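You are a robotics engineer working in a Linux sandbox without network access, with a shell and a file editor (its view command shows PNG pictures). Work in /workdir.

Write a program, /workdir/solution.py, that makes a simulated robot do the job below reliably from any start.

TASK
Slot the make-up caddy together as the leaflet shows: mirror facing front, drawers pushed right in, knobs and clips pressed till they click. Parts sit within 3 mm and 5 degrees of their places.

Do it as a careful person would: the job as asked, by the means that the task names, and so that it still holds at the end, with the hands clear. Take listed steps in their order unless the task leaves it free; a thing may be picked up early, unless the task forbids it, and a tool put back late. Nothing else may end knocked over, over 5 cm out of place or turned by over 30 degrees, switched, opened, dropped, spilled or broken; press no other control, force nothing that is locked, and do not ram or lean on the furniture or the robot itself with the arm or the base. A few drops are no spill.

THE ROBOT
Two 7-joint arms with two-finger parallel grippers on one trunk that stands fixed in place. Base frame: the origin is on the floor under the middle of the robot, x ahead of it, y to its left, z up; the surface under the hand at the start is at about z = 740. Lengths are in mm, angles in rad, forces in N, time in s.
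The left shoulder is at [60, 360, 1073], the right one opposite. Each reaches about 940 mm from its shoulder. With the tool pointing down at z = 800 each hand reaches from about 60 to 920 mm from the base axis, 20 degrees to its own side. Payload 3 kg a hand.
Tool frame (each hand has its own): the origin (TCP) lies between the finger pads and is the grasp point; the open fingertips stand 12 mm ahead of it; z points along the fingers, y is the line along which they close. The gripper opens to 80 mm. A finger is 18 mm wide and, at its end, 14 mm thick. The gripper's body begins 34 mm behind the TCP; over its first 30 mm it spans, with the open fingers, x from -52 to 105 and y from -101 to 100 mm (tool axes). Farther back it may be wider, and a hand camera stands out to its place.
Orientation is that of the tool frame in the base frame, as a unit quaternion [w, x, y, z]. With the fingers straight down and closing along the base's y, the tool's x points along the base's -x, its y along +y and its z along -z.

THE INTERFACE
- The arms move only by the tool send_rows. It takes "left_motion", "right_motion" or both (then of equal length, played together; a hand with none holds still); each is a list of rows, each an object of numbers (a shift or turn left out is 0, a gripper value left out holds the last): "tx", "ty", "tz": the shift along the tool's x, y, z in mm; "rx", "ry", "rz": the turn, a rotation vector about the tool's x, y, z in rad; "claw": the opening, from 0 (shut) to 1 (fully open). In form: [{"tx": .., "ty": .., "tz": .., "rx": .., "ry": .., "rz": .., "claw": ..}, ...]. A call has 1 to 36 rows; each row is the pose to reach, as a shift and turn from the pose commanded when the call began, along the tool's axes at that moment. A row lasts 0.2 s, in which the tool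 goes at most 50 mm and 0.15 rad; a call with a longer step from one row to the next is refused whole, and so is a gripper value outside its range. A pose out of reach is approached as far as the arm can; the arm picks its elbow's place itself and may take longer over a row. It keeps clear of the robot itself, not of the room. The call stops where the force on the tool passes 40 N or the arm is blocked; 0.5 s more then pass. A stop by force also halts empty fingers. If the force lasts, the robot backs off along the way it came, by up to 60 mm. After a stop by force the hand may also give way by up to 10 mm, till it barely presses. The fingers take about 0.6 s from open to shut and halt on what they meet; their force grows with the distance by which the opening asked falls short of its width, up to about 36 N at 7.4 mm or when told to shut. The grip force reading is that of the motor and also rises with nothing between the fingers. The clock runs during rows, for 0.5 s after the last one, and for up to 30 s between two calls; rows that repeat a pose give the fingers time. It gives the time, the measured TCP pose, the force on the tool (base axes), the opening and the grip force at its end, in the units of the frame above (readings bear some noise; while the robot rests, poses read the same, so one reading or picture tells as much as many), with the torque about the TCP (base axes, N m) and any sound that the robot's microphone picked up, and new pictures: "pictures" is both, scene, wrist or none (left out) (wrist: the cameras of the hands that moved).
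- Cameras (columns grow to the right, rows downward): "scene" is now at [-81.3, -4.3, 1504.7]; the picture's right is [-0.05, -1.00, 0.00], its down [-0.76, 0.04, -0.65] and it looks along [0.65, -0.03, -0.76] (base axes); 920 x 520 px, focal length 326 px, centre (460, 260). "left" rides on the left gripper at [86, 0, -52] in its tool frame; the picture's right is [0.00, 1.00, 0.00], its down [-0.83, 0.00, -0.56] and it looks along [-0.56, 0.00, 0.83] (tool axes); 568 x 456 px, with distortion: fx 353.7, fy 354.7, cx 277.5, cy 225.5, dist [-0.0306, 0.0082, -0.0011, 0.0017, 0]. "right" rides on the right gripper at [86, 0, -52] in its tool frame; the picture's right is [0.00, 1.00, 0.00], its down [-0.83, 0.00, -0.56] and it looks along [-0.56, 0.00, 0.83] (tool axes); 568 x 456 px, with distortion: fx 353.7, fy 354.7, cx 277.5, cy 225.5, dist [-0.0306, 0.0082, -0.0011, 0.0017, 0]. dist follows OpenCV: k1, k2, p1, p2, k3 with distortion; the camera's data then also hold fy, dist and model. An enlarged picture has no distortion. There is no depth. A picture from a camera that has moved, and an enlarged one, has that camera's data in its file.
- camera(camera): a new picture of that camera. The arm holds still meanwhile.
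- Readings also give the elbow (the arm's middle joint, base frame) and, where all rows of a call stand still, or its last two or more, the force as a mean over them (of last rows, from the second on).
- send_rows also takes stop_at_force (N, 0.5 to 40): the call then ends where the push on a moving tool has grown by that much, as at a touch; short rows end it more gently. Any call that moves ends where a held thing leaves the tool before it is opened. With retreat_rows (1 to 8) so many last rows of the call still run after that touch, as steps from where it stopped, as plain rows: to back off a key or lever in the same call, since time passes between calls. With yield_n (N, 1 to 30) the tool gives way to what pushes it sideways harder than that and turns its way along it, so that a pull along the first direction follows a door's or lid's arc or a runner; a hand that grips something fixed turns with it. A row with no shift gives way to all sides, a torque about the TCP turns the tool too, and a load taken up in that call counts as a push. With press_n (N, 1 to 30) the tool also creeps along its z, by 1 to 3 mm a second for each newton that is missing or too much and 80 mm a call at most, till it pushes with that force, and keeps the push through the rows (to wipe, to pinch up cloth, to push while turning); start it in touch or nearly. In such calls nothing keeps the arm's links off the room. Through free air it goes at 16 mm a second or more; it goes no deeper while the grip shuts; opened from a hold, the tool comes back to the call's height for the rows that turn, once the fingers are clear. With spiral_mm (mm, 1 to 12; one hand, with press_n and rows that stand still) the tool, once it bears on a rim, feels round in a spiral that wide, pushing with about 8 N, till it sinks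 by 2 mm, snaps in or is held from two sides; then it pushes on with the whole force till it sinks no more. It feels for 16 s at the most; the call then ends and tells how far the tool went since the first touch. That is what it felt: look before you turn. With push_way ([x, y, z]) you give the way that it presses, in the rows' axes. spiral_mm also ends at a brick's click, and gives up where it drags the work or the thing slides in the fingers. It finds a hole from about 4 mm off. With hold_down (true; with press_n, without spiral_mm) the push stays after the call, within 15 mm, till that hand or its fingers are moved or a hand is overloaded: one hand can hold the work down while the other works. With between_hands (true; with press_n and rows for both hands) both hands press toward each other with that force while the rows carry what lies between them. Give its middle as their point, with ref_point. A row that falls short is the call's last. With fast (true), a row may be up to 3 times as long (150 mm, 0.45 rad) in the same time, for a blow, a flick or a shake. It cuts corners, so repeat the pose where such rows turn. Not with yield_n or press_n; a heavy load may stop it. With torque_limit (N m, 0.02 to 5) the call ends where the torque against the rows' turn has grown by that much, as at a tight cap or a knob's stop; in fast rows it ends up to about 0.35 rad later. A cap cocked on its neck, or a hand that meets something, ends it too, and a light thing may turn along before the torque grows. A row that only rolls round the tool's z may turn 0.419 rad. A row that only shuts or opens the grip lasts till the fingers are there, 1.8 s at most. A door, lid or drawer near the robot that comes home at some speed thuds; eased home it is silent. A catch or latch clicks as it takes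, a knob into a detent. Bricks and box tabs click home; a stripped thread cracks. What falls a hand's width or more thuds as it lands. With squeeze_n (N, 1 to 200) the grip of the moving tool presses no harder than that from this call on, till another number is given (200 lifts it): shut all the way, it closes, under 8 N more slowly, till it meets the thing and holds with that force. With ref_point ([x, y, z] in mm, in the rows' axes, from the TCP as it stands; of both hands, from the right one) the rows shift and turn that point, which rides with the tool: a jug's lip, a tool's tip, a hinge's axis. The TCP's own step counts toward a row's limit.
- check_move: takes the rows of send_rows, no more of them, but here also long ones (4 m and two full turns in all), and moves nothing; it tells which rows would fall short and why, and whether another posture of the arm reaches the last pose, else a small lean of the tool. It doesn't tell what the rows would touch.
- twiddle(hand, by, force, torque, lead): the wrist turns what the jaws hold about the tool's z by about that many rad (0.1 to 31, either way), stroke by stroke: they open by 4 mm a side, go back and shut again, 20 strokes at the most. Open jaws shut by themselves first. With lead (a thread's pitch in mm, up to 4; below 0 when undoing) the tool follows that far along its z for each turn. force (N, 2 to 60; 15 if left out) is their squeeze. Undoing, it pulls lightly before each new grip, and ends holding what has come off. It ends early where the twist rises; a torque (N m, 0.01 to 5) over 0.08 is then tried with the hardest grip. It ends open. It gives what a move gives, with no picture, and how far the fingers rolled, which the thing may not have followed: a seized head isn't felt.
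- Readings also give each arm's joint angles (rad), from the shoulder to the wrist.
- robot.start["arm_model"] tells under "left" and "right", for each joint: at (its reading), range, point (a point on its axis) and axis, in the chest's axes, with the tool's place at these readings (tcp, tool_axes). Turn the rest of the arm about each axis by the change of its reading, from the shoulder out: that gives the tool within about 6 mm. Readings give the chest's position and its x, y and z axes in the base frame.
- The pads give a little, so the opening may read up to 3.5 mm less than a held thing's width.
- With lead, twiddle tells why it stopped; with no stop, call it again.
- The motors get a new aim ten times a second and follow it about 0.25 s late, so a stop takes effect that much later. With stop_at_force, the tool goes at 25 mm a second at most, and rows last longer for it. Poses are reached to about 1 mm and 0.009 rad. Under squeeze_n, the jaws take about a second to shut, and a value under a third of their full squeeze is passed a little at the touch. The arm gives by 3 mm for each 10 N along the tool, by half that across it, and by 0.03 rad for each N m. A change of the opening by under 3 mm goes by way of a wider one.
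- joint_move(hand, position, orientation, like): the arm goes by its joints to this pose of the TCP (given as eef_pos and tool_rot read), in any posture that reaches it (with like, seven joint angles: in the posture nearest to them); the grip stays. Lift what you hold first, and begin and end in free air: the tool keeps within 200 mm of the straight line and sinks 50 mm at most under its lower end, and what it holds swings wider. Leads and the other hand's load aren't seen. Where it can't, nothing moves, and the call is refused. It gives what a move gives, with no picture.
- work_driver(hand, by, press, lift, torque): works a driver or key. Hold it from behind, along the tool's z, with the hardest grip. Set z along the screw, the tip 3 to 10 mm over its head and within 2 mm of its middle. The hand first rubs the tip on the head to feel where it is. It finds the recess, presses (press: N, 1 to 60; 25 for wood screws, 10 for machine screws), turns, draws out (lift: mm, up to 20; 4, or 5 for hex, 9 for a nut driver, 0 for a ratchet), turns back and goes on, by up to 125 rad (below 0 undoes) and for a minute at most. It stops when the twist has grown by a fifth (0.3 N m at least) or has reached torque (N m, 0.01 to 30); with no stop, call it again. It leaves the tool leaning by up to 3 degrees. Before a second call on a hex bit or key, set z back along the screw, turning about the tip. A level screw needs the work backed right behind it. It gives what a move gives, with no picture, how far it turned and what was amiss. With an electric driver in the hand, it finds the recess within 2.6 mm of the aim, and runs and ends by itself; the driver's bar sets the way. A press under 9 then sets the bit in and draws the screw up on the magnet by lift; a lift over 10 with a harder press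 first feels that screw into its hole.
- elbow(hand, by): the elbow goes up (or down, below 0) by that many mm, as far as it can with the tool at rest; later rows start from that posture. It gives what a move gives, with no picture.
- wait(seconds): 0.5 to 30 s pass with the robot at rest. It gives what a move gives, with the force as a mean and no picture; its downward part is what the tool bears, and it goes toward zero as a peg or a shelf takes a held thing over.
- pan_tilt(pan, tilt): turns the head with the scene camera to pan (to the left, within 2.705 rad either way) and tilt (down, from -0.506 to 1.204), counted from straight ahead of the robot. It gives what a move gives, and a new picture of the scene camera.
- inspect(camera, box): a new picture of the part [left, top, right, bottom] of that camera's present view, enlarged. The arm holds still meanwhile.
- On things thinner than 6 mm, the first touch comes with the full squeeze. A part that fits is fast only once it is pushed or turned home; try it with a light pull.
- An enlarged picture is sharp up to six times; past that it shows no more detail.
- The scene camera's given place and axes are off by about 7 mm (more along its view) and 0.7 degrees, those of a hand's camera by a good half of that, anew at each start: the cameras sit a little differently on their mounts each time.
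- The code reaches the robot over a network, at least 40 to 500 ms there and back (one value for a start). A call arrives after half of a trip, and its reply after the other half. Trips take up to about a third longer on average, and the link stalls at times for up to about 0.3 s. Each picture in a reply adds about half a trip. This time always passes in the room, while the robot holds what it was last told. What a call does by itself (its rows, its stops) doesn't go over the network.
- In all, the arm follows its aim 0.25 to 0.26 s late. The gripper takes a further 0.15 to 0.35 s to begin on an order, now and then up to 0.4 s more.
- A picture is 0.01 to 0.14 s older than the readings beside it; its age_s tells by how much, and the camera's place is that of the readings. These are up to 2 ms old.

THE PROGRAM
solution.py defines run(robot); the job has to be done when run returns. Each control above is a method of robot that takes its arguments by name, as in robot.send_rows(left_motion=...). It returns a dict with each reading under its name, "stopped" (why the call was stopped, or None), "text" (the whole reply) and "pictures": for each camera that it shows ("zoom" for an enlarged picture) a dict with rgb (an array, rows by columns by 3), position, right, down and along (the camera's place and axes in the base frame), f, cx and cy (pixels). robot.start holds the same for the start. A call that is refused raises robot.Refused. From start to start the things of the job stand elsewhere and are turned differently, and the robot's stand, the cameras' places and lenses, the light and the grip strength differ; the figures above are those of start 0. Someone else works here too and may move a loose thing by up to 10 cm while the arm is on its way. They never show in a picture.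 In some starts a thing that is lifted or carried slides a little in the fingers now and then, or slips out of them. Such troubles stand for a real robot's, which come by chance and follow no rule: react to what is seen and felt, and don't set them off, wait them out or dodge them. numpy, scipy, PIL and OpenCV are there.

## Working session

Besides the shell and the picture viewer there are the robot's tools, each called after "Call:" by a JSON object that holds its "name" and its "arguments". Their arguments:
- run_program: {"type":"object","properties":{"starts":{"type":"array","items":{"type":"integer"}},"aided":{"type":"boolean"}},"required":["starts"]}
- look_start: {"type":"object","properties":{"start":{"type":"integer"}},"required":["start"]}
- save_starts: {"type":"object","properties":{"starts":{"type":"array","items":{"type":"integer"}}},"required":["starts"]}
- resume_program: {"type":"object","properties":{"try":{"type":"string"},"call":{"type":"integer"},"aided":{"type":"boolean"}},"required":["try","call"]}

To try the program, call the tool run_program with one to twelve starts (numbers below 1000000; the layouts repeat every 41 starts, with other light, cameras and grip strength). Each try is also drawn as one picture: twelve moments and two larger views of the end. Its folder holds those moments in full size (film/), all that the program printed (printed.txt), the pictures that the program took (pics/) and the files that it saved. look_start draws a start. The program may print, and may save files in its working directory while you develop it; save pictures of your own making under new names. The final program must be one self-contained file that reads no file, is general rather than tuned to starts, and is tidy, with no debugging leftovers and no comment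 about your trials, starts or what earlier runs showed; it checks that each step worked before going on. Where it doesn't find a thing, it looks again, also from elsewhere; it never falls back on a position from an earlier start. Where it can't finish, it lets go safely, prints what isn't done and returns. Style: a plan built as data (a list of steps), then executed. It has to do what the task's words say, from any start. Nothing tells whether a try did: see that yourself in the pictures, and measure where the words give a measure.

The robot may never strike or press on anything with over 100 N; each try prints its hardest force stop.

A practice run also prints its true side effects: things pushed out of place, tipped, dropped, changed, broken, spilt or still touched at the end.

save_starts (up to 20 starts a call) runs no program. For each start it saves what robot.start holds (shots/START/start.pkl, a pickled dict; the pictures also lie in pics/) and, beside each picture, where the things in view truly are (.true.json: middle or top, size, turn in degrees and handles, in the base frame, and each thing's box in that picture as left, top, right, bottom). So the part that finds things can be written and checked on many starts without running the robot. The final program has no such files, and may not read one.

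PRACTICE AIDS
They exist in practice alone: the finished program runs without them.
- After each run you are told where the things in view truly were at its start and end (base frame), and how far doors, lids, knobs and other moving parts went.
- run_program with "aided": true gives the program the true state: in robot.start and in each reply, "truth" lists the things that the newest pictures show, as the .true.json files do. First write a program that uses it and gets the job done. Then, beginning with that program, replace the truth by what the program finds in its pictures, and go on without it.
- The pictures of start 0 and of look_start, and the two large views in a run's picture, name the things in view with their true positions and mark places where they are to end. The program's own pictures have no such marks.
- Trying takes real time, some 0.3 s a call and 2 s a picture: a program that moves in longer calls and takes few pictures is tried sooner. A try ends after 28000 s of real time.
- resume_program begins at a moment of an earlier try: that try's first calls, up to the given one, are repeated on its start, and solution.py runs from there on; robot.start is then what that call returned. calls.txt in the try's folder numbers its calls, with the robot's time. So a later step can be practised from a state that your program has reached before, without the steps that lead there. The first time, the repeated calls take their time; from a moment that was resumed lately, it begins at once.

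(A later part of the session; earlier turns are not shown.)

```bash
cd /workdir && cat src/40_arms.py src/50_bench.py
```

```text
# ---------------------------------------------------------------------- arms and hands

ALONG_X = frame(rx=90, rz=90)       # lays an outline into the y-z plane; its z is then the tool's x
PALM_SOLIDS = [
    Prism([(-101, -40), (-101, -100), (101, -100), (101, -40), (93, -34), (-93, -34)], -21, 21, pose=ALONG_X),
    block(-25, 25, -101, 101, -100, -48), block(-31, 31, -60, 60, -108, -66), block(-52, -25, -17, 17, -80, -42),
    Prism([(25, -102), (40, -102), (85, -78), (85, -62), (25, -88)], -14, 14, pose=UPRIGHT),
    Prism(rounded(-46, 46, -46, 46, 40), -160, -108), block(-25, 25, 40, 88, -145, -108)]
CAMERA_BOX = block(76, 113, -22, 22, -84, -45)
FINGER_SOLIDS = [
    Prism([(-9, -6), (9, -6), (9, 9), (6, 12), (-6, 12), (-9, 9)], -14.5, 0, pose=UPRIGHT),
    Prism([(1, -3), (1, -34), (26, -34), (26, -28), (14.5, -3)], -10.5, 10.5, pose=ALONG_X)]
PALM = Shape(None, PALM_SOLIDS, step=0)
PALM_WITH_CAMERA = Shape(None, PALM_SOLIDS + [CAMERA_BOX], step=6)
FINGER = Shape(None, FINGER_SOLIDS, step=3)
FULL_OPENING = 80.
TIP = 13.       # just ahead of the fingertips


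def finger_poses(opening):
    return frame(y=opening / 2), frame(y=-opening / 2, rz=180)


class Arm:
    """The kinematics of one arm; all methods work on several postures at once."""
    STRETCHED, FOLDED = .467, 2.65      # the elbow's angle at full reach, and where the hand gets near the trunk

    def __init__(self, model, chest):
        self.at, (self.low, self.high) = np.array(model['at']), np.array(model['range']).T
        self.low[3] = self.STRETCHED - .05
        self.points, self.axes = place(chest, model['point']), unit(model['axis']) @ chest[:3, :3].T
        self.tool = chest @ aim(model['tcp'], model['tool_axes'][2], model['tool_axes'][1])
        self.barred = []        # postures that the robot has refused to take

    def forward(self, joints):
        """Tool poses, and each joint's point and axis."""
        pose = np.broadcast_to(np.eye(4), (len(joints), 4, 4))
        points, axes = [], []
        for point, axis, angle in zip(self.points, self.axes, (joints - self.at).T):
            points.append(pose[:, :3, :3] @ point + pose[:, :3, 3])
            axes.append(pose[:, :3, :3] @ axis)
            turn = twist(np.c_[np.zeros((len(joints), 3)), np.degrees(angle)[:, None] * axis])
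            turn[:, :3, 3] = point - turn[:, :3, :3] @ point
            pose = pose @ turn
        return pose @ self.tool, np.stack(points, 1), np.stack(axes, 1)

    def approach(self, joints, poses, rounds, margins, wish=0.):
        """Changes the postures as little as it takes to reach the poses. Returns them, and how awkward each is
        (infinite if its pose is out of reach). wish draws the swivel of the elbow back to the middle."""
        give = np.ones_like(joints)
        for _ in range(rounds):
            tool, points, axes = self.forward(joints)
            turn = Rotation.from_matrix(poses[:, :3, :3] @ np.swapaxes(tool[:, :3, :3], 1, 2)).as_rotvec()
            miss = np.c_[(poses - tool)[:, :3, 3] / 300, turn]
            if not wish and abs(miss).max() < 3e-4:
                break
            jacobian = np.concatenate([np.cross(axes, tool[:, None, :3, 3] - points) / 300, axes], 2)
            yielding = jacobian * give[..., None]
            inverse = yielding @ inv(np.swapaxes(jacobian, 1, 2) @ yielding + 5e-4 * np.eye(6))
            change = -wish * joints * [0, 0, .6, 0, .1, 0, 0]
            change += (inverse @ (miss - (change[:, None] @ jacobian)[:, 0])[..., None])[..., 0]
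            wanted = joints + change / np.maximum(abs(change).max(1, keepdims=True) / .4, 1)
            joints = np.clip(wanted, self.low + margins, self.high - margins)
            give = np.where(wanted == joints, np.minimum(give * 2, 1), .02)
        room = np.minimum(joints - self.low, self.high - joints).min(1)
        awkward = (.3 / np.maximum(room, .05) + joints[:, 2] ** 2 + np.maximum(abs(joints[:, 4]) - 1.2, 0)
                   + np.exp(-(joints[:, 5] / .25) ** 2) + 20 * np.maximum(joints[:, 3] - self.FOLDED, 0))
        for posture in self.barred:
            awkward += 10 * (abs(joints - posture).max(1) < .3)
        return joints, np.where((np.linalg.norm(miss, axis=1) < 2e-3) & (abs(joints[:, 2]) < 1), awkward, np.inf)

    def solve(self, poses):
        """Elbow-up postures for the tool poses, and how awkward each is."""
        poses = np.reshape(poses, (-1, 4, 4))
        ahead = poses[:, :3, 3] - 200 * poses[:, :3, 2] - self.points[0]
        joints = np.tile([0, .1, 0, 2., 0, 1., 0], (len(poses), 1))
        joints[:, 0] = np.arctan2(ahead[:, 1], ahead[:, 0])
        left = inv(self.forward(joints)[0]) @ poses
        joints[:, 6] = np.arctan2(left[:, 1, 0] - left[:, 0, 1], left[:, 0, 0] + left[:, 1, 1])
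        joints = self.approach(joints, poses, 22, np.r_[[.1] * 6, -99], wish=1)[0]
        middle = (self.low[6] + self.high[6]) / 2
        joints[:, 6] = (joints[:, 6] - middle + np.pi) % (2 * np.pi) - np.pi + middle
        return self.approach(joints, poses, 14, np.r_[[.1] * 6, .18])

    def follow(self, paths, joints=None):
        """The postures, and how awkward each is, along paths of tool poses; joints are those to begin with."""
        joints, awkward = self.solve(paths[:, 0]) if joints is None else (joints, np.zeros(len(joints)))
        stages = [(joints, awkward)]
        for poses in np.swapaxes(paths, 0, 1)[1:]:
            stages.append(self.approach(stages[-1][0], poses, 12, .07))
        return tuple(np.stack(results, 1) for results in zip(*stages))

    def balls(self, joints):
        """Centres and radii of balls that cover the links."""
        tool, points, axes = self.forward(joints)
        shoulder, elbow, wrist = points[:, 1], points[:, 3], points[:, 5]
        balls = [(shoulder + f * (elbow - shoulder), r) for f, r in ((.4, 95), (.7, 100), (1, 145))]
        balls += [(elbow + f * (wrist - elbow), r) for f, r in ((.25, 85), (.45, 85), (.65, 105), (.82, 115))]
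        balls += [(wrist + s * axes[:, 5], 62) for s in (-68, 0, 68)]
        balls += [(tool[:, :3, 3] - back * tool[:, :3, 2], 56) for back in (170, 210, 245)]
        return np.stack([centre for centre, _ in balls], 1), np.array([radius for _, radius in balls])


def read_pose(position, quaternion):
    pose = frame(*position)
    pose[:3, :3] = Rotation.from_quat(np.roll(quaternion, -1)).as_matrix()
    return pose


class Hand:
    """One hand: its latest readings and its plain moves."""

    def __init__(self, name, robot):
        self.name, self.robot, self.other, self.load, self.busy = name, robot, None, None, False
        start = robot.start
        chest = aim(start['chest position'], start['chest axes'][2], start['chest axes'][1])
        self.arm = Arm(start['arm_model'][name], chest)
        self.side = np.sign(self.arm.points[0, 1])
        self.read(start)
        self.aimed = self.pose      # the pose that it was last told to take
        self.working_on = None      # the part that a click is put down to
        self.camera = Camera(name, robot, start['pictures'][name], self.pose)

    def read(self, reply):
        key = self.name + '_'
        self.pose = read_pose(reply[key + 'eef_pos'], reply[key + 'tool_rot'])
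        self.joints, self.force = np.array(reply[key + 'joint angles']), np.array(reply[key + 'wrist_force'])
        self.opening = reply[key + 'grip_width']

    def call(self, control, **arguments):
        """Uses a control of the robot, and tells whether it ran to its end."""
        try:
            self.reply = getattr(self.robot, control)(**arguments)
        except self.robot.Refused as refusal:
            raise Refusal(f'{control} was refused: {refusal}')
        for hand in (self, self.other):
            hand.read(self.reply)
        if self.working_on and 'snap' in str(self.reply.get('heard')):
            self.working_on.clicked = True
        if self.reply['stopped']:
            self.aimed = self.pose
        for hand in (self, self.other):
            if hand.load and hand.opening < 1.2:
                part, hand.load, self.aimed = hand.load, None, self.pose
                part.lose()
                raise Trouble(f'the {part.name} slipped out of the fingers')
        return not self.reply['stopped']

    def rows(self, rows, **options):
        return self.call('send_rows', **{self.name + '_motion': rows}, **options)

    def line(self, *poses, pace=20., **options):
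        """Takes the tool through the poses on straight lines, at most pace mm a row."""
        path = [self.aimed]
        for pose in poses:
            path.extend(between(path[-1], pose, pace, min(pace / 3 + .5, 6)))
        for first in range(0, len(path) - 1, 35):
            steps = untwist(inv(path[first]) @ np.array(path[first + 1:first + 36])) * np.repeat([1, np.pi / 180], 3)
            rows = [dict(zip(('tx', 'ty', 'tz', 'rx', 'ry', 'rz'), step)) for step in steps.tolist()]
            if not self.rows(rows + rows[-1:], **options):
                return False
            self.aimed = path[first + len(rows)]
        if gap(self.aimed, self.pose)[0] > 6 + .4 * np.linalg.norm(self.force):
            self.aimed = self.pose
            return False
        return True

    def trim(self, goal, within=.7):
        """Takes the tool to a goal near by, and tries again while it ends too far off."""
        for attempt in range(4):
            if np.all(np.less(gap(goal, self.pose), (within, .36 * within))):
                break
            if attempt:
                self.aimed = self.aimed @ twist(untwist(inv(self.aimed) @ self.pose) / 2)
            self.line(goal, pace=4)

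    def ease(self):
        """Takes the push off whatever the hand bears on."""
        if np.linalg.norm(self.force) > 5:
            self.line(self.pose, pace=2)

    def jump(self, pose, joints):
        """Goes to a pose by the joints."""
        quaternion = np.roll(Rotation.from_matrix(pose[:3, :3]).as_quat(), 1)
        try:
            arrived = self.call('joint_move', hand=self.name, position=pose[:3, 3].tolist(),
                                orientation=quaternion.tolist(), like=joints.tolist())
        except Refusal:
            self.arm.barred.append(joints)
            arrived = self.line(*self.arm.forward(np.linspace(self.joints, joints, 12)[1:-1])[0], pose)
        if not arrived:
            raise Trouble(f'the {self.name} arm was stopped on its way')
        self.aimed = pose

    def spread(self, opening):
        """Opens or shuts the fingers, and tells whether they got there or to a hold."""
        if opening and abs(opening - self.opening) < 1:
            return True
        return self.rows([{'claw': float(np.clip(opening / FULL_OPENING, 0, 1))}])

    def bodies(self, pose=None, joints=None):
        """The fingers, the links and the hand with its camera, as they are now or at that pose."""
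        pose, joints = (self.pose, self.joints) if pose is None else (pose, joints)
        centres, radii = self.arm.balls(joints[None])
        return [Body(self.name, FINGER, pose @ finger) for finger in finger_poses(self.opening)] + [
            Body(self.name, Shape(None, [Balls(centres[0], radii)], step=0), np.eye(4)),
            Body(self.name, PALM_WITH_CAMERA, pose)]

    def clearance(self, poses, joints, obstacles, within=10., opening=None):
        """How near the hand, its load and its arm come to the obstacles at each pose, up to within."""
        fingers = finger_poses(self.opening if opening is None else opening)
        skin = [PALM_WITH_CAMERA.skin, *[place(finger, FINGER.skin) for finger in fingers]]
        if self.load:
            skin.append(place(self.load.local, self.load.shape.skin))
        result = room_for(np.vstack(skin)[::5 if within > 15 else 1], poses, obstacles, within)
        centres, radii = self.arm.balls(joints)
        for body in obstacles:
            found = body.shape.nearness(place(inv(body.pose), centres.reshape(-1, 3)), within + radii.max())
            result = np.minimum(result, (found.reshape(len(poses), -1) - radii).min(1))
        return result

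    @contextmanager
    def reserved(self):
        """Meanwhile the hand is not sent out of the other's way."""
        before, self.busy = self.busy, True
        try:
            yield
        finally:
            self.busy = before

    @contextmanager
    def pretending(self, pose, joints):
        """Meanwhile the hand counts as being at that pose."""
        before, self.pose, self.joints = (self.pose, self.joints), pose, joints
        try:
            yield
        finally:
            self.pose, self.joints = before

    def picture(self, points):
        screens = self.bodies()[:2] + [Body(self.name, PALM, self.pose)] + self.other.bodies()
        return self.camera.picture(self.pose, points, screens)


class Camera:
    """A camera, and its pose on whatever carries it."""

    def __init__(self, name, robot, picture, carrier):
        self.name, self.robot, self.cast = name, robot, np.zeros(2)
        self.mount = inv(carrier) @ aim(picture['position'], picture['along'], picture['down'])
        self.focal, self.centre = picture['f'], np.array([picture['cx'], picture['cy']])
        self.size = np.array(picture['rgb'].shape[1::-1])

    def faces(self, carrier, point):
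        x, y, z = place(inv(carrier @ self.mount), point)
        return np.hypot(x, y) < .5 * z < 250

    def picture(self, carrier, points, screens):
        """An enlarged picture of the region that holds the points."""
        local = place(inv(carrier @ self.mount), points)
        pixels = local[:, :2] / np.maximum(local[:, 2:], 10) * self.focal + self.centre
        low, high = np.clip([pixels.min(0) - 10, pixels.max(0) + 10], 0, self.size)
        extent = self.size * np.clip(((high - low) / self.size).max(), 1 / 6, 1)
        corner = np.clip((low + high - extent) / 2, 0, self.size - extent)
        reply = self.robot.inspect(camera=self.name, box=[int(round(v)) for v in (*corner, *(corner + extent))])
        return View(reply['pictures']['zoom'], carrier @ self.mount, screens, self.cast)

    def balance(self, view, white, scene):
        """Learns the camera's colour cast from a white body."""
        tints = view.look_up(view.tint, view.project(view.skin_of([white], scene)[0])[0])
        self.cast = self.cast + np.clip(np.median(tints, 0) - TINTS['white'], -.1, .1)


# ---------------------------------------------------------------------- the bench

TABLE_LEVEL = 740.
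DOWN = frame(ry=180)        # the tool pointing down and closing along y


class Bench:
    """Everything that is known about the room, and the moves and looks that need that knowledge."""

    def __init__(self, robot, jobs):
        self.robot, self.jobs = robot, {job.part: job for job in jobs}
        self.left, self.right = Hand('left', robot), Hand('right', robot)
        self.hands = self.right.other, self.left.other = self.left, self.right
        self.head, self.racks = None, None
        self.things, self.surroundings = {}, []

    def __getitem__(self, name):
        return self.things[name]

    @property
    def scene(self):
        """The things whose places are known."""
        return [body for body in self.things.values() if body.known]

    def riders(self, body):
        """The body and all that rides on it."""
        return [body] + [rider for rider in self.things.values() if rider.parent is body]

    def imagined(self, poses):
        """The bench as it would be with the named things at these poses; None takes a thing away."""
        other = copy.copy(self)
        other.things = {**self.things, **{name: Body(name, self[name].shape, pose) for name, pose in poses.items()}}
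        return other

    # ------------------------------------------------------------------ moving

    def obstacles(self, hand, ignore=()):
        return [Body(body.name, CUP_BERTH, body.pose) if body.shape is CUP and not body.parent else body
                for body in self.scene + self.surroundings if body is not hand.load and body not in ignore]

    def free_way(self, hand, goal, posture):
        """Postures from over the hand to over the goal, with a free swing of the joints from each to the next."""
        obstacles = self.obstacles(hand) + hand.other.bodies()

        def passable(poses, joints):
            (postures,), (awkward,) = hand.arm.follow(poses[None], joints[None])
            space = hand.clearance(poses, postures, obstacles, 12)
            return postures, np.isfinite(awkward) & (space > min(space[poses[:, 2, 3].argmin()], 10) - 2) & (space > -3)

        def leads_to_goal(postures, free):
            return free.all() and abs(postures[-1] - posture).max() < .3

        def rise(pose, joints, level):
            if pose[2, 3] < level - 15:
                poses = np.array([pose, *between(pose, raised(pose, level - pose[2, 3]), 25)])
                postures, free = passable(poses, joints)
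                for last in range(np.argmin([*free[1:], False]), 0, -1):
                    if pose is not goal or leads_to_goal(*passable(poses[last::-1], postures[last])):
                        return poses[last], postures[last]
            return pose, joints

        def swings(first, last, least, wanted):
            joints = np.linspace(first, last, int(abs(last - first).max() / .07) + 8)
            space = hand.clearance(hand.arm.forward(joints)[0], joints, obstacles, 30)
            ramp = 2. * np.arange(len(joints)) - 1
            return np.all(space > np.clip(np.minimum(space[0] + ramp, space[-1] + ramp[::-1]), least, wanted))

        ends = []
        for level in (0, *np.arange(160, 480, 45) + TABLE_LEVEL):
            ends.append((rise(hand.pose, hand.joints, level), rise(goal, posture, level)))
            if swings(ends[-1][0][1], ends[-1][1][1], 17, 26):
                return ends[-1]
        detours = hand.arm.solve([frame(x, hand.side * y, TABLE_LEVEL + 380) @ DOWN
                                  for x in (500, 350) for y in (200, 380)])[0]
        detours[:, 6] = (hand.joints[6] + posture[6]) / 2
        for detour, (first, last) in itertools.product([(), *zip(zip(hand.arm.forward(detours)[0], detours))], ends[::-2]):
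            stops = first, *detour, last
            if all(swings(a[1], b[1], 0, 12) for a, b in zip(stops, stops[1:])):
                return stops
        return None

    def travel(self, hand, goal):
        """Takes the hand to the goal through free air; an idle other hand makes way."""
        other = hand.other
        joints, awkward = hand.arm.solve(goal)
        if np.isinf(awkward[0]):
            raise NoWay(f'a place is out of the {hand.name} hand\'s reach')
        crowded = hand.clearance(goal[None], joints, other.bodies(), 70)[0] < 70
        way = None if crowded and not other.busy else self.free_way(hand, goal, joints[0])
        if not way and not other.busy:
            with hand.reserved():
                self.park(other)
            way = self.free_way(hand, goal, joints[0])
        if not way:
            raise NoWay(f'there is no free way for the {hand.name} hand')
        (top, _), *stops = way
        if top is hand.pose or hand.line(top):
            for pose, posture in stops:
                hand.jump(pose, posture)
            if pose is goal or hand.line(goal):
                return
        raise Trouble(f'the {hand.name} hand met something on its way')

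    @staticmethod
    def parking(hand):
        return frame(340, hand.side * 390, TABLE_LEVEL + 400) @ DOWN

    def park(self, hand):
        if gap(hand.pose, self.parking(hand))[0] > 20:
            self.travel(hand, self.parking(hand))

    # ------------------------------------------------------------------ looking

    def vantage(self, hand, points, headings=range(-180, 180, 20), slopes=(56, 40), distances=(270,),
                avoid=(), screens=(), merit=lambda eye: 0):
        """The tool pose from which the hand's camera sees the points best, or None."""
        middle, points = points.mean(0), thinned(points, 150)
        eyes = []
        for turn, slope, distance in itertools.product(headings, slopes, distances):
            way = frame(ry=slope, rz=turn)
            eyes.append(aim(middle - distance * way[:3, 0], way[:3, 0], way[:3, 2]))
        poses = np.array(eyes) @ inv(hand.camera.mount)
        joints, awkward = hand.arm.solve(poses)
        obstacles = self.obstacles(hand) + list(avoid)
        screens = [body for body in self.scene if body.parent not in self.hands] + list(screens)
        ranked = []
        for k in np.flatnonzero(np.isfinite(awkward)):
            shown = 1 - hidden_from(eyes[k][:3, 3], points, screens).mean()
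            effort = .04 * awkward[k] + .03 * abs(joints[k] - hand.joints).max()
            ranked.append((shown * (1 + merit(eyes[k][:3, 3])) - effort, k))
        for _, k in sorted(ranked, reverse=True):
            if hand.clearance(poses[k:k + 1], joints[k:k + 1], obstacles, 40, FULL_OPENING)[0] > 32 and (
                    not hand.other.busy or self.free_way(hand, poses[k], joints[k])):
                return poses[k]
        return None

    def look(self, hand, points, margin=15., **wishes):
        """Goes to a good vantage and returns a picture of the points, or None if there is no vantage."""
        pose = self.vantage(hand, points, **wishes)
        if pose is None:
            return None
        try:
            self.travel(hand, pose)
        except NoWay:
            return None
        if not hand.load:
            hand.spread(FULL_OPENING)
        return hand.picture(padded(points, margin))

    def look_with_either(self, points, margin=15., **wishes):
        """Like look, with whichever hand is free and nearest."""
        middle = points.mean(0)
        hands = sorted(self.hands, key=lambda hand: (bool(hand.load), np.linalg.norm(hand.arm.points[0] - middle)))
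        views = (self.look(hand, points, margin, **wishes) for hand in hands if not hand.busy)
        return next(filter(None, views), None)

    def look_round(self, points, margin, distance):
        """Pictures of the points from three sides that differ as much as they can."""
        middle, views = points.mean(0), []

        def unlike(eye):
            return 3 * min([1] + [np.linalg.norm(unit(eye - middle) - unit(view.pose[:3, 3] - middle)) for view in views])

        for _ in range(3):
            view = self.look_with_either(points, margin, headings=range(-180, 180, 30), slopes=(56, 40, 75),
                                         distances=(distance,), merit=unlike)
            views += [view] if view else []
        return views

    def head_picture(self, points):
        return self.head.picture(np.eye(4), points, self.left.bodies() + self.right.bodies())

    # ------------------------------------------------------------------ finding

    def work_area(self, points):
        local = place(inv(self.racks), points)[..., :2]
        return ((local > np.array(WORK_AREA)[:, 0]) & (local < np.array(WORK_AREA)[:, 1])).all(-1)

    def sweep(self, spot, radius):
        """Pictures of patches of the table, with each patch's middle and radius; the first are round the spot."""
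        def patch(centre, half):
            return centre + half * np.array([(x, y, 0) for x in (-1, 0, 1) for y in (-1, 0, 1)])

        spot = np.r_[spot[:2], self.racks[2, 3]]
        centres = place(self.racks, [(x, y, 0) for x in (-100, -280, -460) for y in range(-380, 420, 195)])
        centres = [spot, *sorted(centres, key=lambda centre: np.linalg.norm(centre - spot))]
        for count, centre in enumerate(centres):
            if count < 2:
                for hand in self.hands:
                    if not hand.busy:
                        self.park(hand)
                middle, reach = (place(self.racks, (-250, 0, 0)), 520) if count else (spot, radius)
                yield [self.head_picture(patch(middle, reach))], middle, reach
            yield self.look_round(patch(centre, 70), 90, 370), centre, 160

    def seek(self, body, views, spot, radius, hint=None):
        group = self.riders(body)
        others = [thing for thing in self.scene + self.surroundings[1:] if thing not in group]
        spot = np.r_[spot[:2], self.racks[2, 3]]
        return seek(group, views, others, spot, radius, self.work_area, hint) if views else (0., None)

    def examine(self, body, pose):
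        """Looks at a find from near by and from several sides, and keeps it if those pictures bear it out."""
        size = body.shape.size
        for _ in range(2):
            body.pose = pose
            before = body.middle
            views = self.look_round(body.points, 25 + size / 6, 230 + size / 2)
            body.lose()
            quality, pose = self.seek(body, views, before, 20 + size / 4, pose)
            if quality < .25:
                return
            if quality > .45 and np.linalg.norm(place(pose, body.shape.middle) - before) < 25 + size / 6:
                body.pose = pose
                return self.orient(body, views) if len(self.riders(body)) == 1 else None

    def orient(self, body, views=()):
        """Where a body's outline is the same two ways round, its mark tells which way it is."""
        mark, ways = body.shape.mark, [body.pose, body.pose @ body.shape.flip]
        if mark is None:
            body.pose = max(ways, key=lambda pose: pose[2, 2])
            return

        def evidence(pose, view):
            body.pose = pose
            contrast = mark_contrast(view, body, self.scene)
            return 0 if contrast is None else min(contrast - MARK_CONTRAST, MARK_CONTRAST)

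        ways.sort(key=lambda pose: pose[:3, :3] @ mark[0, 6:9] @ (.3, 0, -1))
        score = sum(evidence(ways[0], view) - evidence(ways[1], view) for view in views)
        for sign, (pose, flipped) in ((1, ways), (-1, ways[::-1])):
            if abs(score) < .15:
                body.pose = pose
                points, normal = place(pose, mark[:, :3] + mark[:, 6:9]), pose[:3, :3] @ mark[0, 6:9]
                view = self.look_with_either(points, body.shape.size / 2, merit=lambda eye: unit(eye - points[0]) @ normal)
                body.pose = flipped
                if view and fit([Guess([body], (6, 6, 2, .3, .3, 1.5))], [view], self.scene) > .4:
                    flipped = body.pose
                    score += sign * (evidence(flipped @ body.shape.flip, view) - evidence(flipped, view))
        body.pose = ways[int(score < 0)]

    def locate(self, bodies, spot, radius=200., closely=True):
        """Finds the bodies, wherever on the table they are and however they lie."""
        for body in bodies:
            body.lose()
        for views, centre, reach in self.sweep(spot, radius):
            for body in bodies:
                if body.local is None:
                    quality, pose = self.seek(body, views, centre, reach)
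                    if closely and quality > .15:
                        self.examine(body, pose)
                    elif quality > .45:
                        body.pose = pose
                        self.orient(body)
            if all(body.local is not None for body in bodies):
                return
        raise Missing('not found: ' + ', '.join(body.name for body in bodies if body.local is None))
```

```bash
cd /workdir && cat src/60_survey.py src/70_take.py src/72_regrasp.py
```

```text
# ---------------------------------------------------------------------- getting to know the bench

LARGE_THINGS = {'base': BASE, 'lower drawer': DRAWER, 'upper drawer': DRAWER, 'cup': CUP,
                'shelf': SHELF, 'window board': WINDOW_BOARD}
SMALL_THINGS = {'left clip': CLIP, 'right clip': CLIP, 'lower knob': KNOB, 'upper knob': KNOB}


def racked(bench):
    """The racks and the parts that stand in them."""
    return [body for name, *_ in RACKS for body in bench.riders(bench[name])]


def set_racks(bench, pose):
    bench.racks = pose
    for name, _, local, _ in RACKS:
        bench[name].pose = pose @ local
    bench.surroundings = [Body(name, Shape(None, [solid], step=0), pose) for name, solid in SURROUNDINGS]


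def find_racks(bench):
    """Slides the racks' colours over the whole table, then fits their edges."""
    for hand in bench.hands:
        hand.line(raised(hand.pose, max(TABLE_LEVEL + 330 - hand.pose[2, 3], 1)))
        bench.park(hand)
    for name, shape, _, parts in RACKS:
        bench.things[name] = Body(name, shape)
        bench.things.update({part: Body(part, form, pose, bench[name]) for part, form, pose in parts})
    grid = twist([(x, y, TABLE_LEVEL, 0, 0, turn) for x in range(550, 1050, 10) for y in range(-400, 300, 10)
                  for turn in (-12, -6, 0, 6, 12)])
    group = racked(bench)
    for pan in (0, -.4, .4):
        picture = bench.robot.pan_tilt(pan=pan, tilt=.85)['pictures']['scene']
        bench.head = Camera('scene', bench.robot, picture, np.eye(4))
        set_racks(bench, grid[0])
        view = View(picture, bench.head.mount)
        set_racks(bench, grid[colour_match(view, group, grid @ RACKS[0][2]).argmax()])
        view = bench.head_picture(padded(np.vstack([body.points for body in group]), 25))
        guess = Guess(group, (8, 8, 5, .5, .5, 2))
        if fit([guess], [view], group) > .45:
            seen = guess.motion(guess.step) @ bench.racks
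            set_racks(bench, levelled(seen, TABLE_LEVEL))
            bench.head.mount = bench.racks @ inv(seen) @ bench.head.mount
            bench.head.balance(bench.head_picture(bench['left post wall'].points), bench['left post wall'], group)
            return
    raise Trouble('the racks with the parts were not found')


def sight_base(bench, hand):
    """The base as the hand's camera sees it from several sides: tool poses and the base in the camera's frame."""
    base, sightings = bench['base'], []
    ahead = np.degrees(np.arctan2(*(base.middle - hand.arm.points[0])[1::-1]))
    for turn, slope in ((0, 56), (-70, 45), (-35, 80), (70, 45), (35, 70), (0, 36)):
        view = bench.look(hand, base.points, headings=[ahead + turn * f for f in (1, .75, .5)],
                          slopes=(slope,), distances=(260, 320))
        if view and fit([Guess([base], (7, 7, 4, .5, .5, 1.5))], [view], bench.scene) > .55:
            if not sightings:
                hand.camera.balance(view, base, bench.scene)
            sightings.append((hand.pose, inv(view.pose) @ base.pose))
        elif view:
            bench.locate([base], base.middle, 280, closely=False)
            sightings = []
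    return sightings


def calibrate(bench):
    """Finds how the cameras really sit on the hands: every view of the base must put it in the same place."""
    base, hands = bench['base'], bench.hands
    corners = np.array([(x, y, 0) for x in (-90, 90) for y in (-50, 50)])
    for _ in range(3):
        sightings = [sight_base(bench, hand) for hand in hands]
        start = levelled(base.pose, TABLE_LEVEL + 12)

        def misfit(steps):
            *mounts, shift = twist(steps.reshape(3, 6))
            off = [place(tool @ hand.camera.mount @ mount @ seen, corners) - place(start @ shift, corners)
                   for hand, mount, some in zip(hands, mounts, sightings) for tool, seen in some]
            return np.r_[np.ravel(off) / .4, steps / np.r_[4, 4, 5, .6, .6, .6, 4, 4, 5, .6, .6, .6, 50, 50, 3, .03, .03, 20]]

        result = least_squares(misfit, np.zeros(18))
        if min(map(len, sightings)) >= 4 and np.std(result.fun[:-18]) * .4 < .6:
            for hand, step in zip(hands, result.x.reshape(3, 6)):
                hand.camera.mount = hand.camera.mount @ twist(step)
            base.pose = start @ twist(result.x[12:])
            return
    raise Trouble('the hand cameras could not be calibrated')


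def survey(bench):
    """Finds every thing, and brings the three cameras into agreement."""
    find_racks(bench)
    bench.things.update({name: Body(name, shape) for name, shape in {**LARGE_THINGS, **SMALL_THINGS}.items()})
    bench.locate([bench['base']], place(bench.racks, (-280, 0, 0)), 300, closely=False)
    calibrate(bench)
    group = racked(bench)
    views = [bench.look(hand, np.vstack([body.points for body in bench.riders(bench[name])]), distances=(330,))
             for hand, name in ((bench.right, 'back rack'), (bench.left, 'wall rack'))]
    guess = Guess(group, (10, 10, 1, .05, .05, 1))
    if not all(views) or fit([guess], views, bench.scene) < .5:
        raise Trouble('the racks were not seen from near by')
    seen = guess.motion(guess.step) @ bench.racks
    bench.head.mount = seen @ inv(bench.racks) @ bench.head.mount
    set_racks(bench, levelled(seen, bench['base'].pose[2, 3] - 12))
    bench.orient(bench['mirror'])
    bench.locate([bench[name] for name in LARGE_THINGS if name != 'base'], place(bench.racks, (-200, 0, 0)), 400)
    bench.locate([bench[name] for name in SMALL_THINGS], place(bench.racks, (-130, 0, 0)), 170)


# ---------------------------------------------------------------------- taking a part

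SMALL = 50          # the size that knobs and clips stay under
AWKWARD = -7        # a grasp of less merit is worth the trouble of moving the thing first
FINGER_MARGIN, HAND_MARGIN = 3, 15      # kept between the fingers of the two hands, and between their other parts


@dataclass
class Grasp:
    pose: np.ndarray        # of the tool, in the part's frame
    width: float
    opening: float          # of the fingers as they come and go
    cost: float
    turn: float             # about the part's z; the part is the same when turned by that
    lean: float             # how far a board tips in its rack as the fingers shut
    leeway: float = 2.      # how far off the width may be

    def seat(self, part):
        """The part's pose as this grasp takes it."""
        foot = part.shape.low[2] + 8
        return part.pose @ frame(z=foot, rx=self.lean) @ frame(z=-foot, rz=self.turn)


def grips(spots, tilts, width=5., yaw=0., back=0., spare=12., turns=(0,), leans=(0,)):
    """Grasps from above at the spots, closing along the part's y turned by yaw, tilted about that line and drawn
    back along the fingers. Earlier spots and tilts are preferred."""
    return [Grasp(backed(frame(*spot, ry=tilt, rz=yaw) @ frame(ry=180, rz=spin), back),
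                  width, width + spare + 2.5 * abs(lean), .15 * (i + j) + .3 * abs(lean), turn, lean)
            for (i, spot), (j, tilt), spin, turn, lean
            in itertools.product(enumerate(spots), enumerate(tilts), (0, 180), turns, leans)]


def touches(spots, tilts, yaw=0.):
    """Like grips, but with the shut fingers' tips on the spots."""
    return grips(spots, tilts, width=0, yaw=yaw, back=TIP, spare=0)


def best_grasp(bench, hand, part, grasps, later, along=()):
    """The merit of the grasp that leaves most room and suits the arm best, and that grasp.
    It has to suit the part's later poses too; along are the bodies that move along to there."""
    if not grasps:
        return -np.inf, None
    taking = np.array([[backed(g.seat(part) @ g.pose, d) for d in (70, 25, 0)] for g in grasps])
    using = np.array([[pose @ g.pose for pose in later] + [backed(later[-1] @ g.pose, d) for d in (30, 70)] for g in grasps])
    poses = np.concatenate([taking, using], 1)
    legs = [poses] if np.allclose(later[0], part.pose) else [taking, using]
    joints, awkward = (np.concatenate(results, 1) for results in zip(*map(hand.arm.follow, legs)))
    bounds = -np.array([g.cost for g in grasps]) - .8 * awkward.max(1)
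    holder = hand.other.bodies() if part.parent is hand.other else []
    stages = (slice(0, 3), bench.obstacles(hand, [part]) + holder), (slice(3, None), bench.obstacles(hand, [part, *along]))
    best = -np.inf, None
    for k in np.argsort(-bounds):
        if bounds[k] <= best[0]:
            break
        room = 5
        for stage, obstacles in stages:
            if room > .7:
                room = min(room, *hand.clearance(poses[k, stage], joints[k, stage], obstacles, 5, grasps[k].opening))
        if room > .7:
            best = max(best, (bounds[k] - (5 - room) ** 2 / 3, grasps[k]), key=lambda rated: rated[0])
    return best


def recheck(bench, part, views):
    """Fits a part that is about to be gripped to new pictures, and tells whether it is still there."""
    if part.parent in bench.hands:
        guess = Guess([part], in_hand_spread(part) + [.5, .5, .5, .2, .2, .2], part.parent.pose)
    elif part.parent:
        fit([Guess(bench.riders(part.parent), (2, 2, .7, .1, .1, .3))], views, bench.scene)
        guess = Guess([part], (1, .6, .4, 1, .3, .4), part.pose)
    else:
        guess = Guess([part], (3, 3, .3, .1, .1, 3))
    return fit([guess], views, bench.scene) > .5


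def in_hand_spread(part):
    """How a part may be off between the pads, along the tool's axes."""
    return np.array([1, .3, 1, .4, .5, .4] if part.shape.size < SMALL else [2, .3, 2, .4, 2, .4])


def close_on(hand, part, grasp):
    """Takes the open fingers in and shuts them. Tells whether they hold the part; if not, they are drawn back."""
    goal = grasp.seat(part) @ grasp.pose
    hand.spread(grasp.opening)
    hand.line(backed(goal, 22), pace=12)
    if hand.line(goal, pace=4, stop_at_force=6):
        hand.trim(goal, 1.4)
    else:
        hand.line(backed(hand.pose, .7), pace=2)
    if gap(hand.pose, goal)[0] < 3.5 and hand.spread(0) and abs(hand.opening + .5 - grasp.width) < grasp.leeway:
        off = untwist(inv(hand.pose) @ goal) * [1, 0, 1, 0, 1, 0]
        part.parent, part.local, part.clicked = hand, twist(off) @ inv(grasp.pose), False
        hand.load, hand.working_on, hand.grasp = part, part, grasp
        return True
    hand.spread(grasp.opening)
    hand.line(backed(goal, 60), pace=8)
    return False


def grip(bench, hand, part, grasps, later, along=()):
    """Grips the part in a way that also suits its later poses."""
    for attempt in range(6):
        grasp = best_grasp(bench, hand, part, grasps, later, along)[1]
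        if not grasp:
            raise Trouble(f'there is no room to grip the {part.name}')
        before, others = part.middle, [other for other in grasps if other is not grasp]
        try:
            bench.travel(hand, backed(grasp.seat(part) @ grasp.pose, 70))
        except NoWay:
            grasps = others
            continue
        hand.spread(max(grasp.opening, 50))
        cameras = [hand] + [hand.other] * (part.parent is hand.other)
        if not recheck(bench, part, [camera.picture(padded(part.points, 15)) for camera in cameras]):
            if part.parent is hand.other:
                break
            bench.locate([part], part.middle)
        elif np.linalg.norm(part.middle - before) < 6:
            if close_on(hand, part, grasp):
                return
            if attempt and not part.parent:
                bench.locate([part], part.middle)
    raise Trouble(f'the {part.name} could not be gripped')


def way_out(bench, hand):
    """The direction in which the load gets clear: upward, unless something is in the way there. Also tells if it is."""
    obstacles, part = bench.obstacles(hand), hand.load

    def jammed(points):
        return np.any([body.shape.nearness(place(inv(body.pose), points), 1) < -1.2 for body in obstacles], 0)

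    ways = unit([part.pose[:3, 2] if hand.grasp.lean else (0, 0, 1)]
                + [(x, y, z) for z in (1, 0) for x in (-1, 0, 1) for y in (-1, 0, 1) if x or y])
    points = part.points[~jammed(part.points)]
    jams = [jammed((points + way * np.arange(5, 45, 5)[:, None, None]).reshape(-1, 3)).mean() for way in ways]
    best = np.argmin(jams + .004 * (np.arange(len(ways)) > 0))
    return ways[best], best > 0


def take(bench, hand, part, grasps, later):
    """Grips the part and lifts it clear."""
    holder = part.parent
    grip(bench, hand, part, grasps, later)
    for _ in range(5):
        way, sideways = way_out(bench, hand)
        if not hand.line(shifted(hand.aimed, 28 * way), pace=4, stop_at_force=12):
            hand.ease()
            let_go(hand, holder)
            raise Trouble(f'the {part.name} is stuck')
        if not sideways:
            return


def let_go(hand, onto):
    """Leaves the load to a body or to the table, and draws the hand back."""
    part, hand.load = hand.load, None
    part.ride_on(onto)
    hand.spread(hand.grasp.opening)
    hand.line(backed(hand.aimed, 25), pace=5)
    hand.line(backed(hand.aimed, 45))


# ---------------------------------------------------------------------- changing the grip on a part

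@lru_cache
def all_grasps(shape):
    """Grasps from all round, between faces that lie across one of the shape's axes."""
    found = []
    for closing, tilt in itertools.product((frame(), frame(rz=90), frame(rx=90)), range(0, 360, 15)):
        axes = closing @ frame(ry=tilt)
        skin = place(inv(axes), shape.skin)
        skin = skin[np.argsort(skin[:, 1])]
        spots = spaced([skin[:, 0].min() - 8], [skin[:, 0].max() + 8], min(shape.size / 8, 8))[:, 0]
        for x, depth in itertools.product(spots, (4, 9, 16)):
            strip = skin[abs(skin[:, 0] - x) < 11]
            tip = strip[:, 2].min() + depth
            strip = strip[strip[:, 2] < tip + 1]
            for piece in np.split(strip, np.flatnonzero(np.diff(strip[:, 1]) > 22) + 1):
                low, high = piece[[0, -1], 1]
                touched = piece[(abs(piece[:, 0] - x) < 8) & (piece[:, 2] < tip - .5)]
                one, other = (touched[abs(touched[:, 1] - side) < .5, ::2] for side in (low, high))
                facing = one[(np.linalg.norm(one[:, None] - other, axis=2) < 2.2).any(1)]
                if 3 < high - low < 75 and len(facing) > 3 and np.ptp(facing, axis=0).min() > 1.9:
                    pose = axes @ frame(x, (low + high) / 2, tip - 12)
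                    cost = (15 / (2 + np.linalg.norm(np.ptp(facing, axis=0))) + (high - low > 68)
                            + np.linalg.norm(pose[:3, 3] - shape.middle) / 120)
                    found += [Grasp(pose @ frame(rz=spin), high - low, min(high - low + 12, FULL_OPENING), cost, 0, 0, 2.5)
                              for spin in (0, 180)]
    room = room_for(thinned(shape.skin, 300), inv(np.array([g.pose for g in found])),
                    [Body('hand', PALM_WITH_CAMERA, np.eye(4))], 5)
    return [grasp for grasp, space in zip(found, room) if space > 4]


def hand_room(grasps, pose, obstacles, within, back=0., shut=False):
    """For each grasp of a thing at that pose, how near the fingers come to the obstacles, and how near the palm."""
    tools = np.array([backed(pose @ frame(rz=grasp.turn) @ grasp.pose, back) for grasp in grasps])
    fingers = tools[:, None] @ np.array([finger_poses(grasp.width if shut else grasp.opening) for grasp in grasps])
    return (room_for(thinned(FINGER.skin, 150), fingers.reshape(-1, 4, 4), obstacles, within).reshape(-1, 2).min(1),
            room_for(thinned(PALM_WITH_CAMERA.skin, 300), tools, obstacles, within))


def cheapest(grasps, most):
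    """Some of the grasps, spread over all of them but mostly cheap ones."""
    order = np.argsort([grasp.cost for grasp in grasps] + np.random.default_rng(0).gumbel(size=len(grasps)) / 2)
    return [grasps[k] for k in order[:most]]


def roomy(grasps, pose, obstacles):
    """Those grasps of a thing at that pose that come from above and leave the hand clear of the obstacles."""
    grasps = [grasp for grasp in grasps if (pose @ grasp.pose)[2, 2] < -.2]
    room = np.min(hand_room(grasps, pose, obstacles, 2), 0) if grasps else []
    return [grasp for grasp, space in zip(grasps, room) if space > .7]


def beside(held, grasps):
    """Those of the grasps by which one hand can come and go while the other does so by held; tight ones cost more."""
    if not grasps:
        return []
    tool = frame(rz=held.turn) @ held.pose
    palm = [Body('hand', PALM_WITH_CAMERA, tool)]
    fingers = [Body('finger', FINGER, backed(tool, back) @ finger)
               for opening, back in ((held.width, 0), (held.opening, 0), (held.opening, 25)) for finger in finger_poses(opening)]
    room = np.min(hand_room(grasps, np.eye(4), palm, 45), 0) - HAND_MARGIN
    for back, shut in ((0, True), (0, False), (25, False)):
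        fingers_room, palm_room = hand_room(grasps, np.eye(4), fingers, 45, back, shut)
        room = np.min([room, fingers_room - FINGER_MARGIN, palm_room - HAND_MARGIN], 0)
    return [replace(grasp, cost=grasp.cost + 3 * np.exp(-space / 8)) for grasp, space in zip(grasps, room) if space > 0]


def leaving_free(grasps, wanted):
    """Those of the grasps that leave one of the wanted grasps free for the other hand."""
    found = {}
    for other in cheapest(wanted, 6):
        found = {**{id(grasp.pose): grasp for grasp in beside(other, grasps)}, **found}
    return list(found.values())


def meeting(bench, giver, grasps, later):
    """A pose for the giver in which the other hand can take its load over, and the grasp for that; or None."""
    taker, part, count = giver.other, giver.load, 4000
    dice = np.random.default_rng(int(giver.reply['clock']))
    picks = dice.integers(len(grasps), size=count)
    spots = dice.uniform((380, -220, TABLE_LEVEL + 170), (620, 220, TABLE_LEVEL + 380), (count, 3))
    poses = twist(np.c_[spots, Rotation.random(count, random_state=dice).as_rotvec(degrees=True)]) @ frame(*-part.shape.middle)
    giving, taking = poses @ inv(part.local), poses @ np.array([frame(rz=g.turn) @ g.pose for g in grasps])[picks]
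    costs = np.array([grasp.cost for grasp in grasps])[picks] + spots[:, 2] / 150
    inward = sum(tools[:, :3, 2] @ (.3, -.6 * hand.side, -.7) for hand, tools in ((giver, giving), (taker, taking)))
    some = np.argsort(costs / 8 - inward)[:400]
    postures, awkward = giver.arm.solve(giving[some])
    costs = costs[some] + awkward + taker.arm.solve(taking[some])[1]
    failures = np.zeros(len(grasps))
    for k in np.argsort(costs)[:np.isfinite(costs).sum()]:
        pose, pick = giving[some[k]], picks[some[k]]
        away = np.array([[pose, backed(pose, 70)]])
        (joints,), (awkward,) = giver.arm.follow(away, postures[k:k + 1])
        if failures[pick] > 2 or failures.sum() > 40 or np.isinf(awkward[1]) or (
                giver.clearance(away[0], joints, bench.obstacles(giver), 40).min() < 30):
            continue
        with giver.pretending(pose, postures[k]):
            start = backed(taking[some[k]], 70)
            if best_grasp(bench, taker, part, [grasps[pick]], later or [part.pose])[0] > AWKWARD * 2 and (
                    bench.free_way(taker, start, taker.arm.solve(start)[0][0])):
                return pose, grasps[pick]
        failures[pick] += 1
    return None


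def hand_over(bench, job):
    """Passes a part to the other hand, which takes it as its job wants or else so that the first hand can.
    Tells whether there was a way to."""
    part = bench[job.part]
    giver, taker = part.parent, part.parent.other
    held = replace(giver.grasp, pose=inv(part.local), turn=0)
    wanted = [grasp for grasp in job.grasps if not grasp.lean]

    def choices():
        if taker.name in job.hands:
            yield beside(held, wanted), job.path(bench['base'].pose)
        free = beside(held, cheapest(all_grasps(part.shape), 600))
        yield leaving_free(free, wanted) if giver.name in job.hands else free, None

    bench.park(taker)
    for grasps, later in choices():
        found = grasps and meeting(bench, giver, grasps, later)
        if found:
            bench.travel(giver, found[0])
            with giver.reserved():
                grip(bench, taker, part, [found[1]], later or [part.pose])
            let_go(giver, taker)
            return True
    return False


def pick_up(bench, job):
    """Takes a part that lies awkwardly by any grasp, best by one that leaves the job's grasps free for the other hand."""
    part = bench[job.part]
    grasps = cheapest(roomy(all_grasps(part.shape), part.pose, bench.obstacles(bench.left, [part])), 200)
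    handy = leaving_free(grasps, [grasp for grasp in job.grasps if not grasp.lean])
    choices = [(hand, grasps, 0) for hand in bench.hands] + [
        (hand, handy, 4) for hand in bench.hands if hand.other.name in job.hands]
    hand, grasps, _ = max(choices, key=lambda choice: best_grasp(bench, choice[0], part, choice[1], [part.pose])[0] + choice[2])
    take(bench, hand, part, grasps, [part.pose])
```

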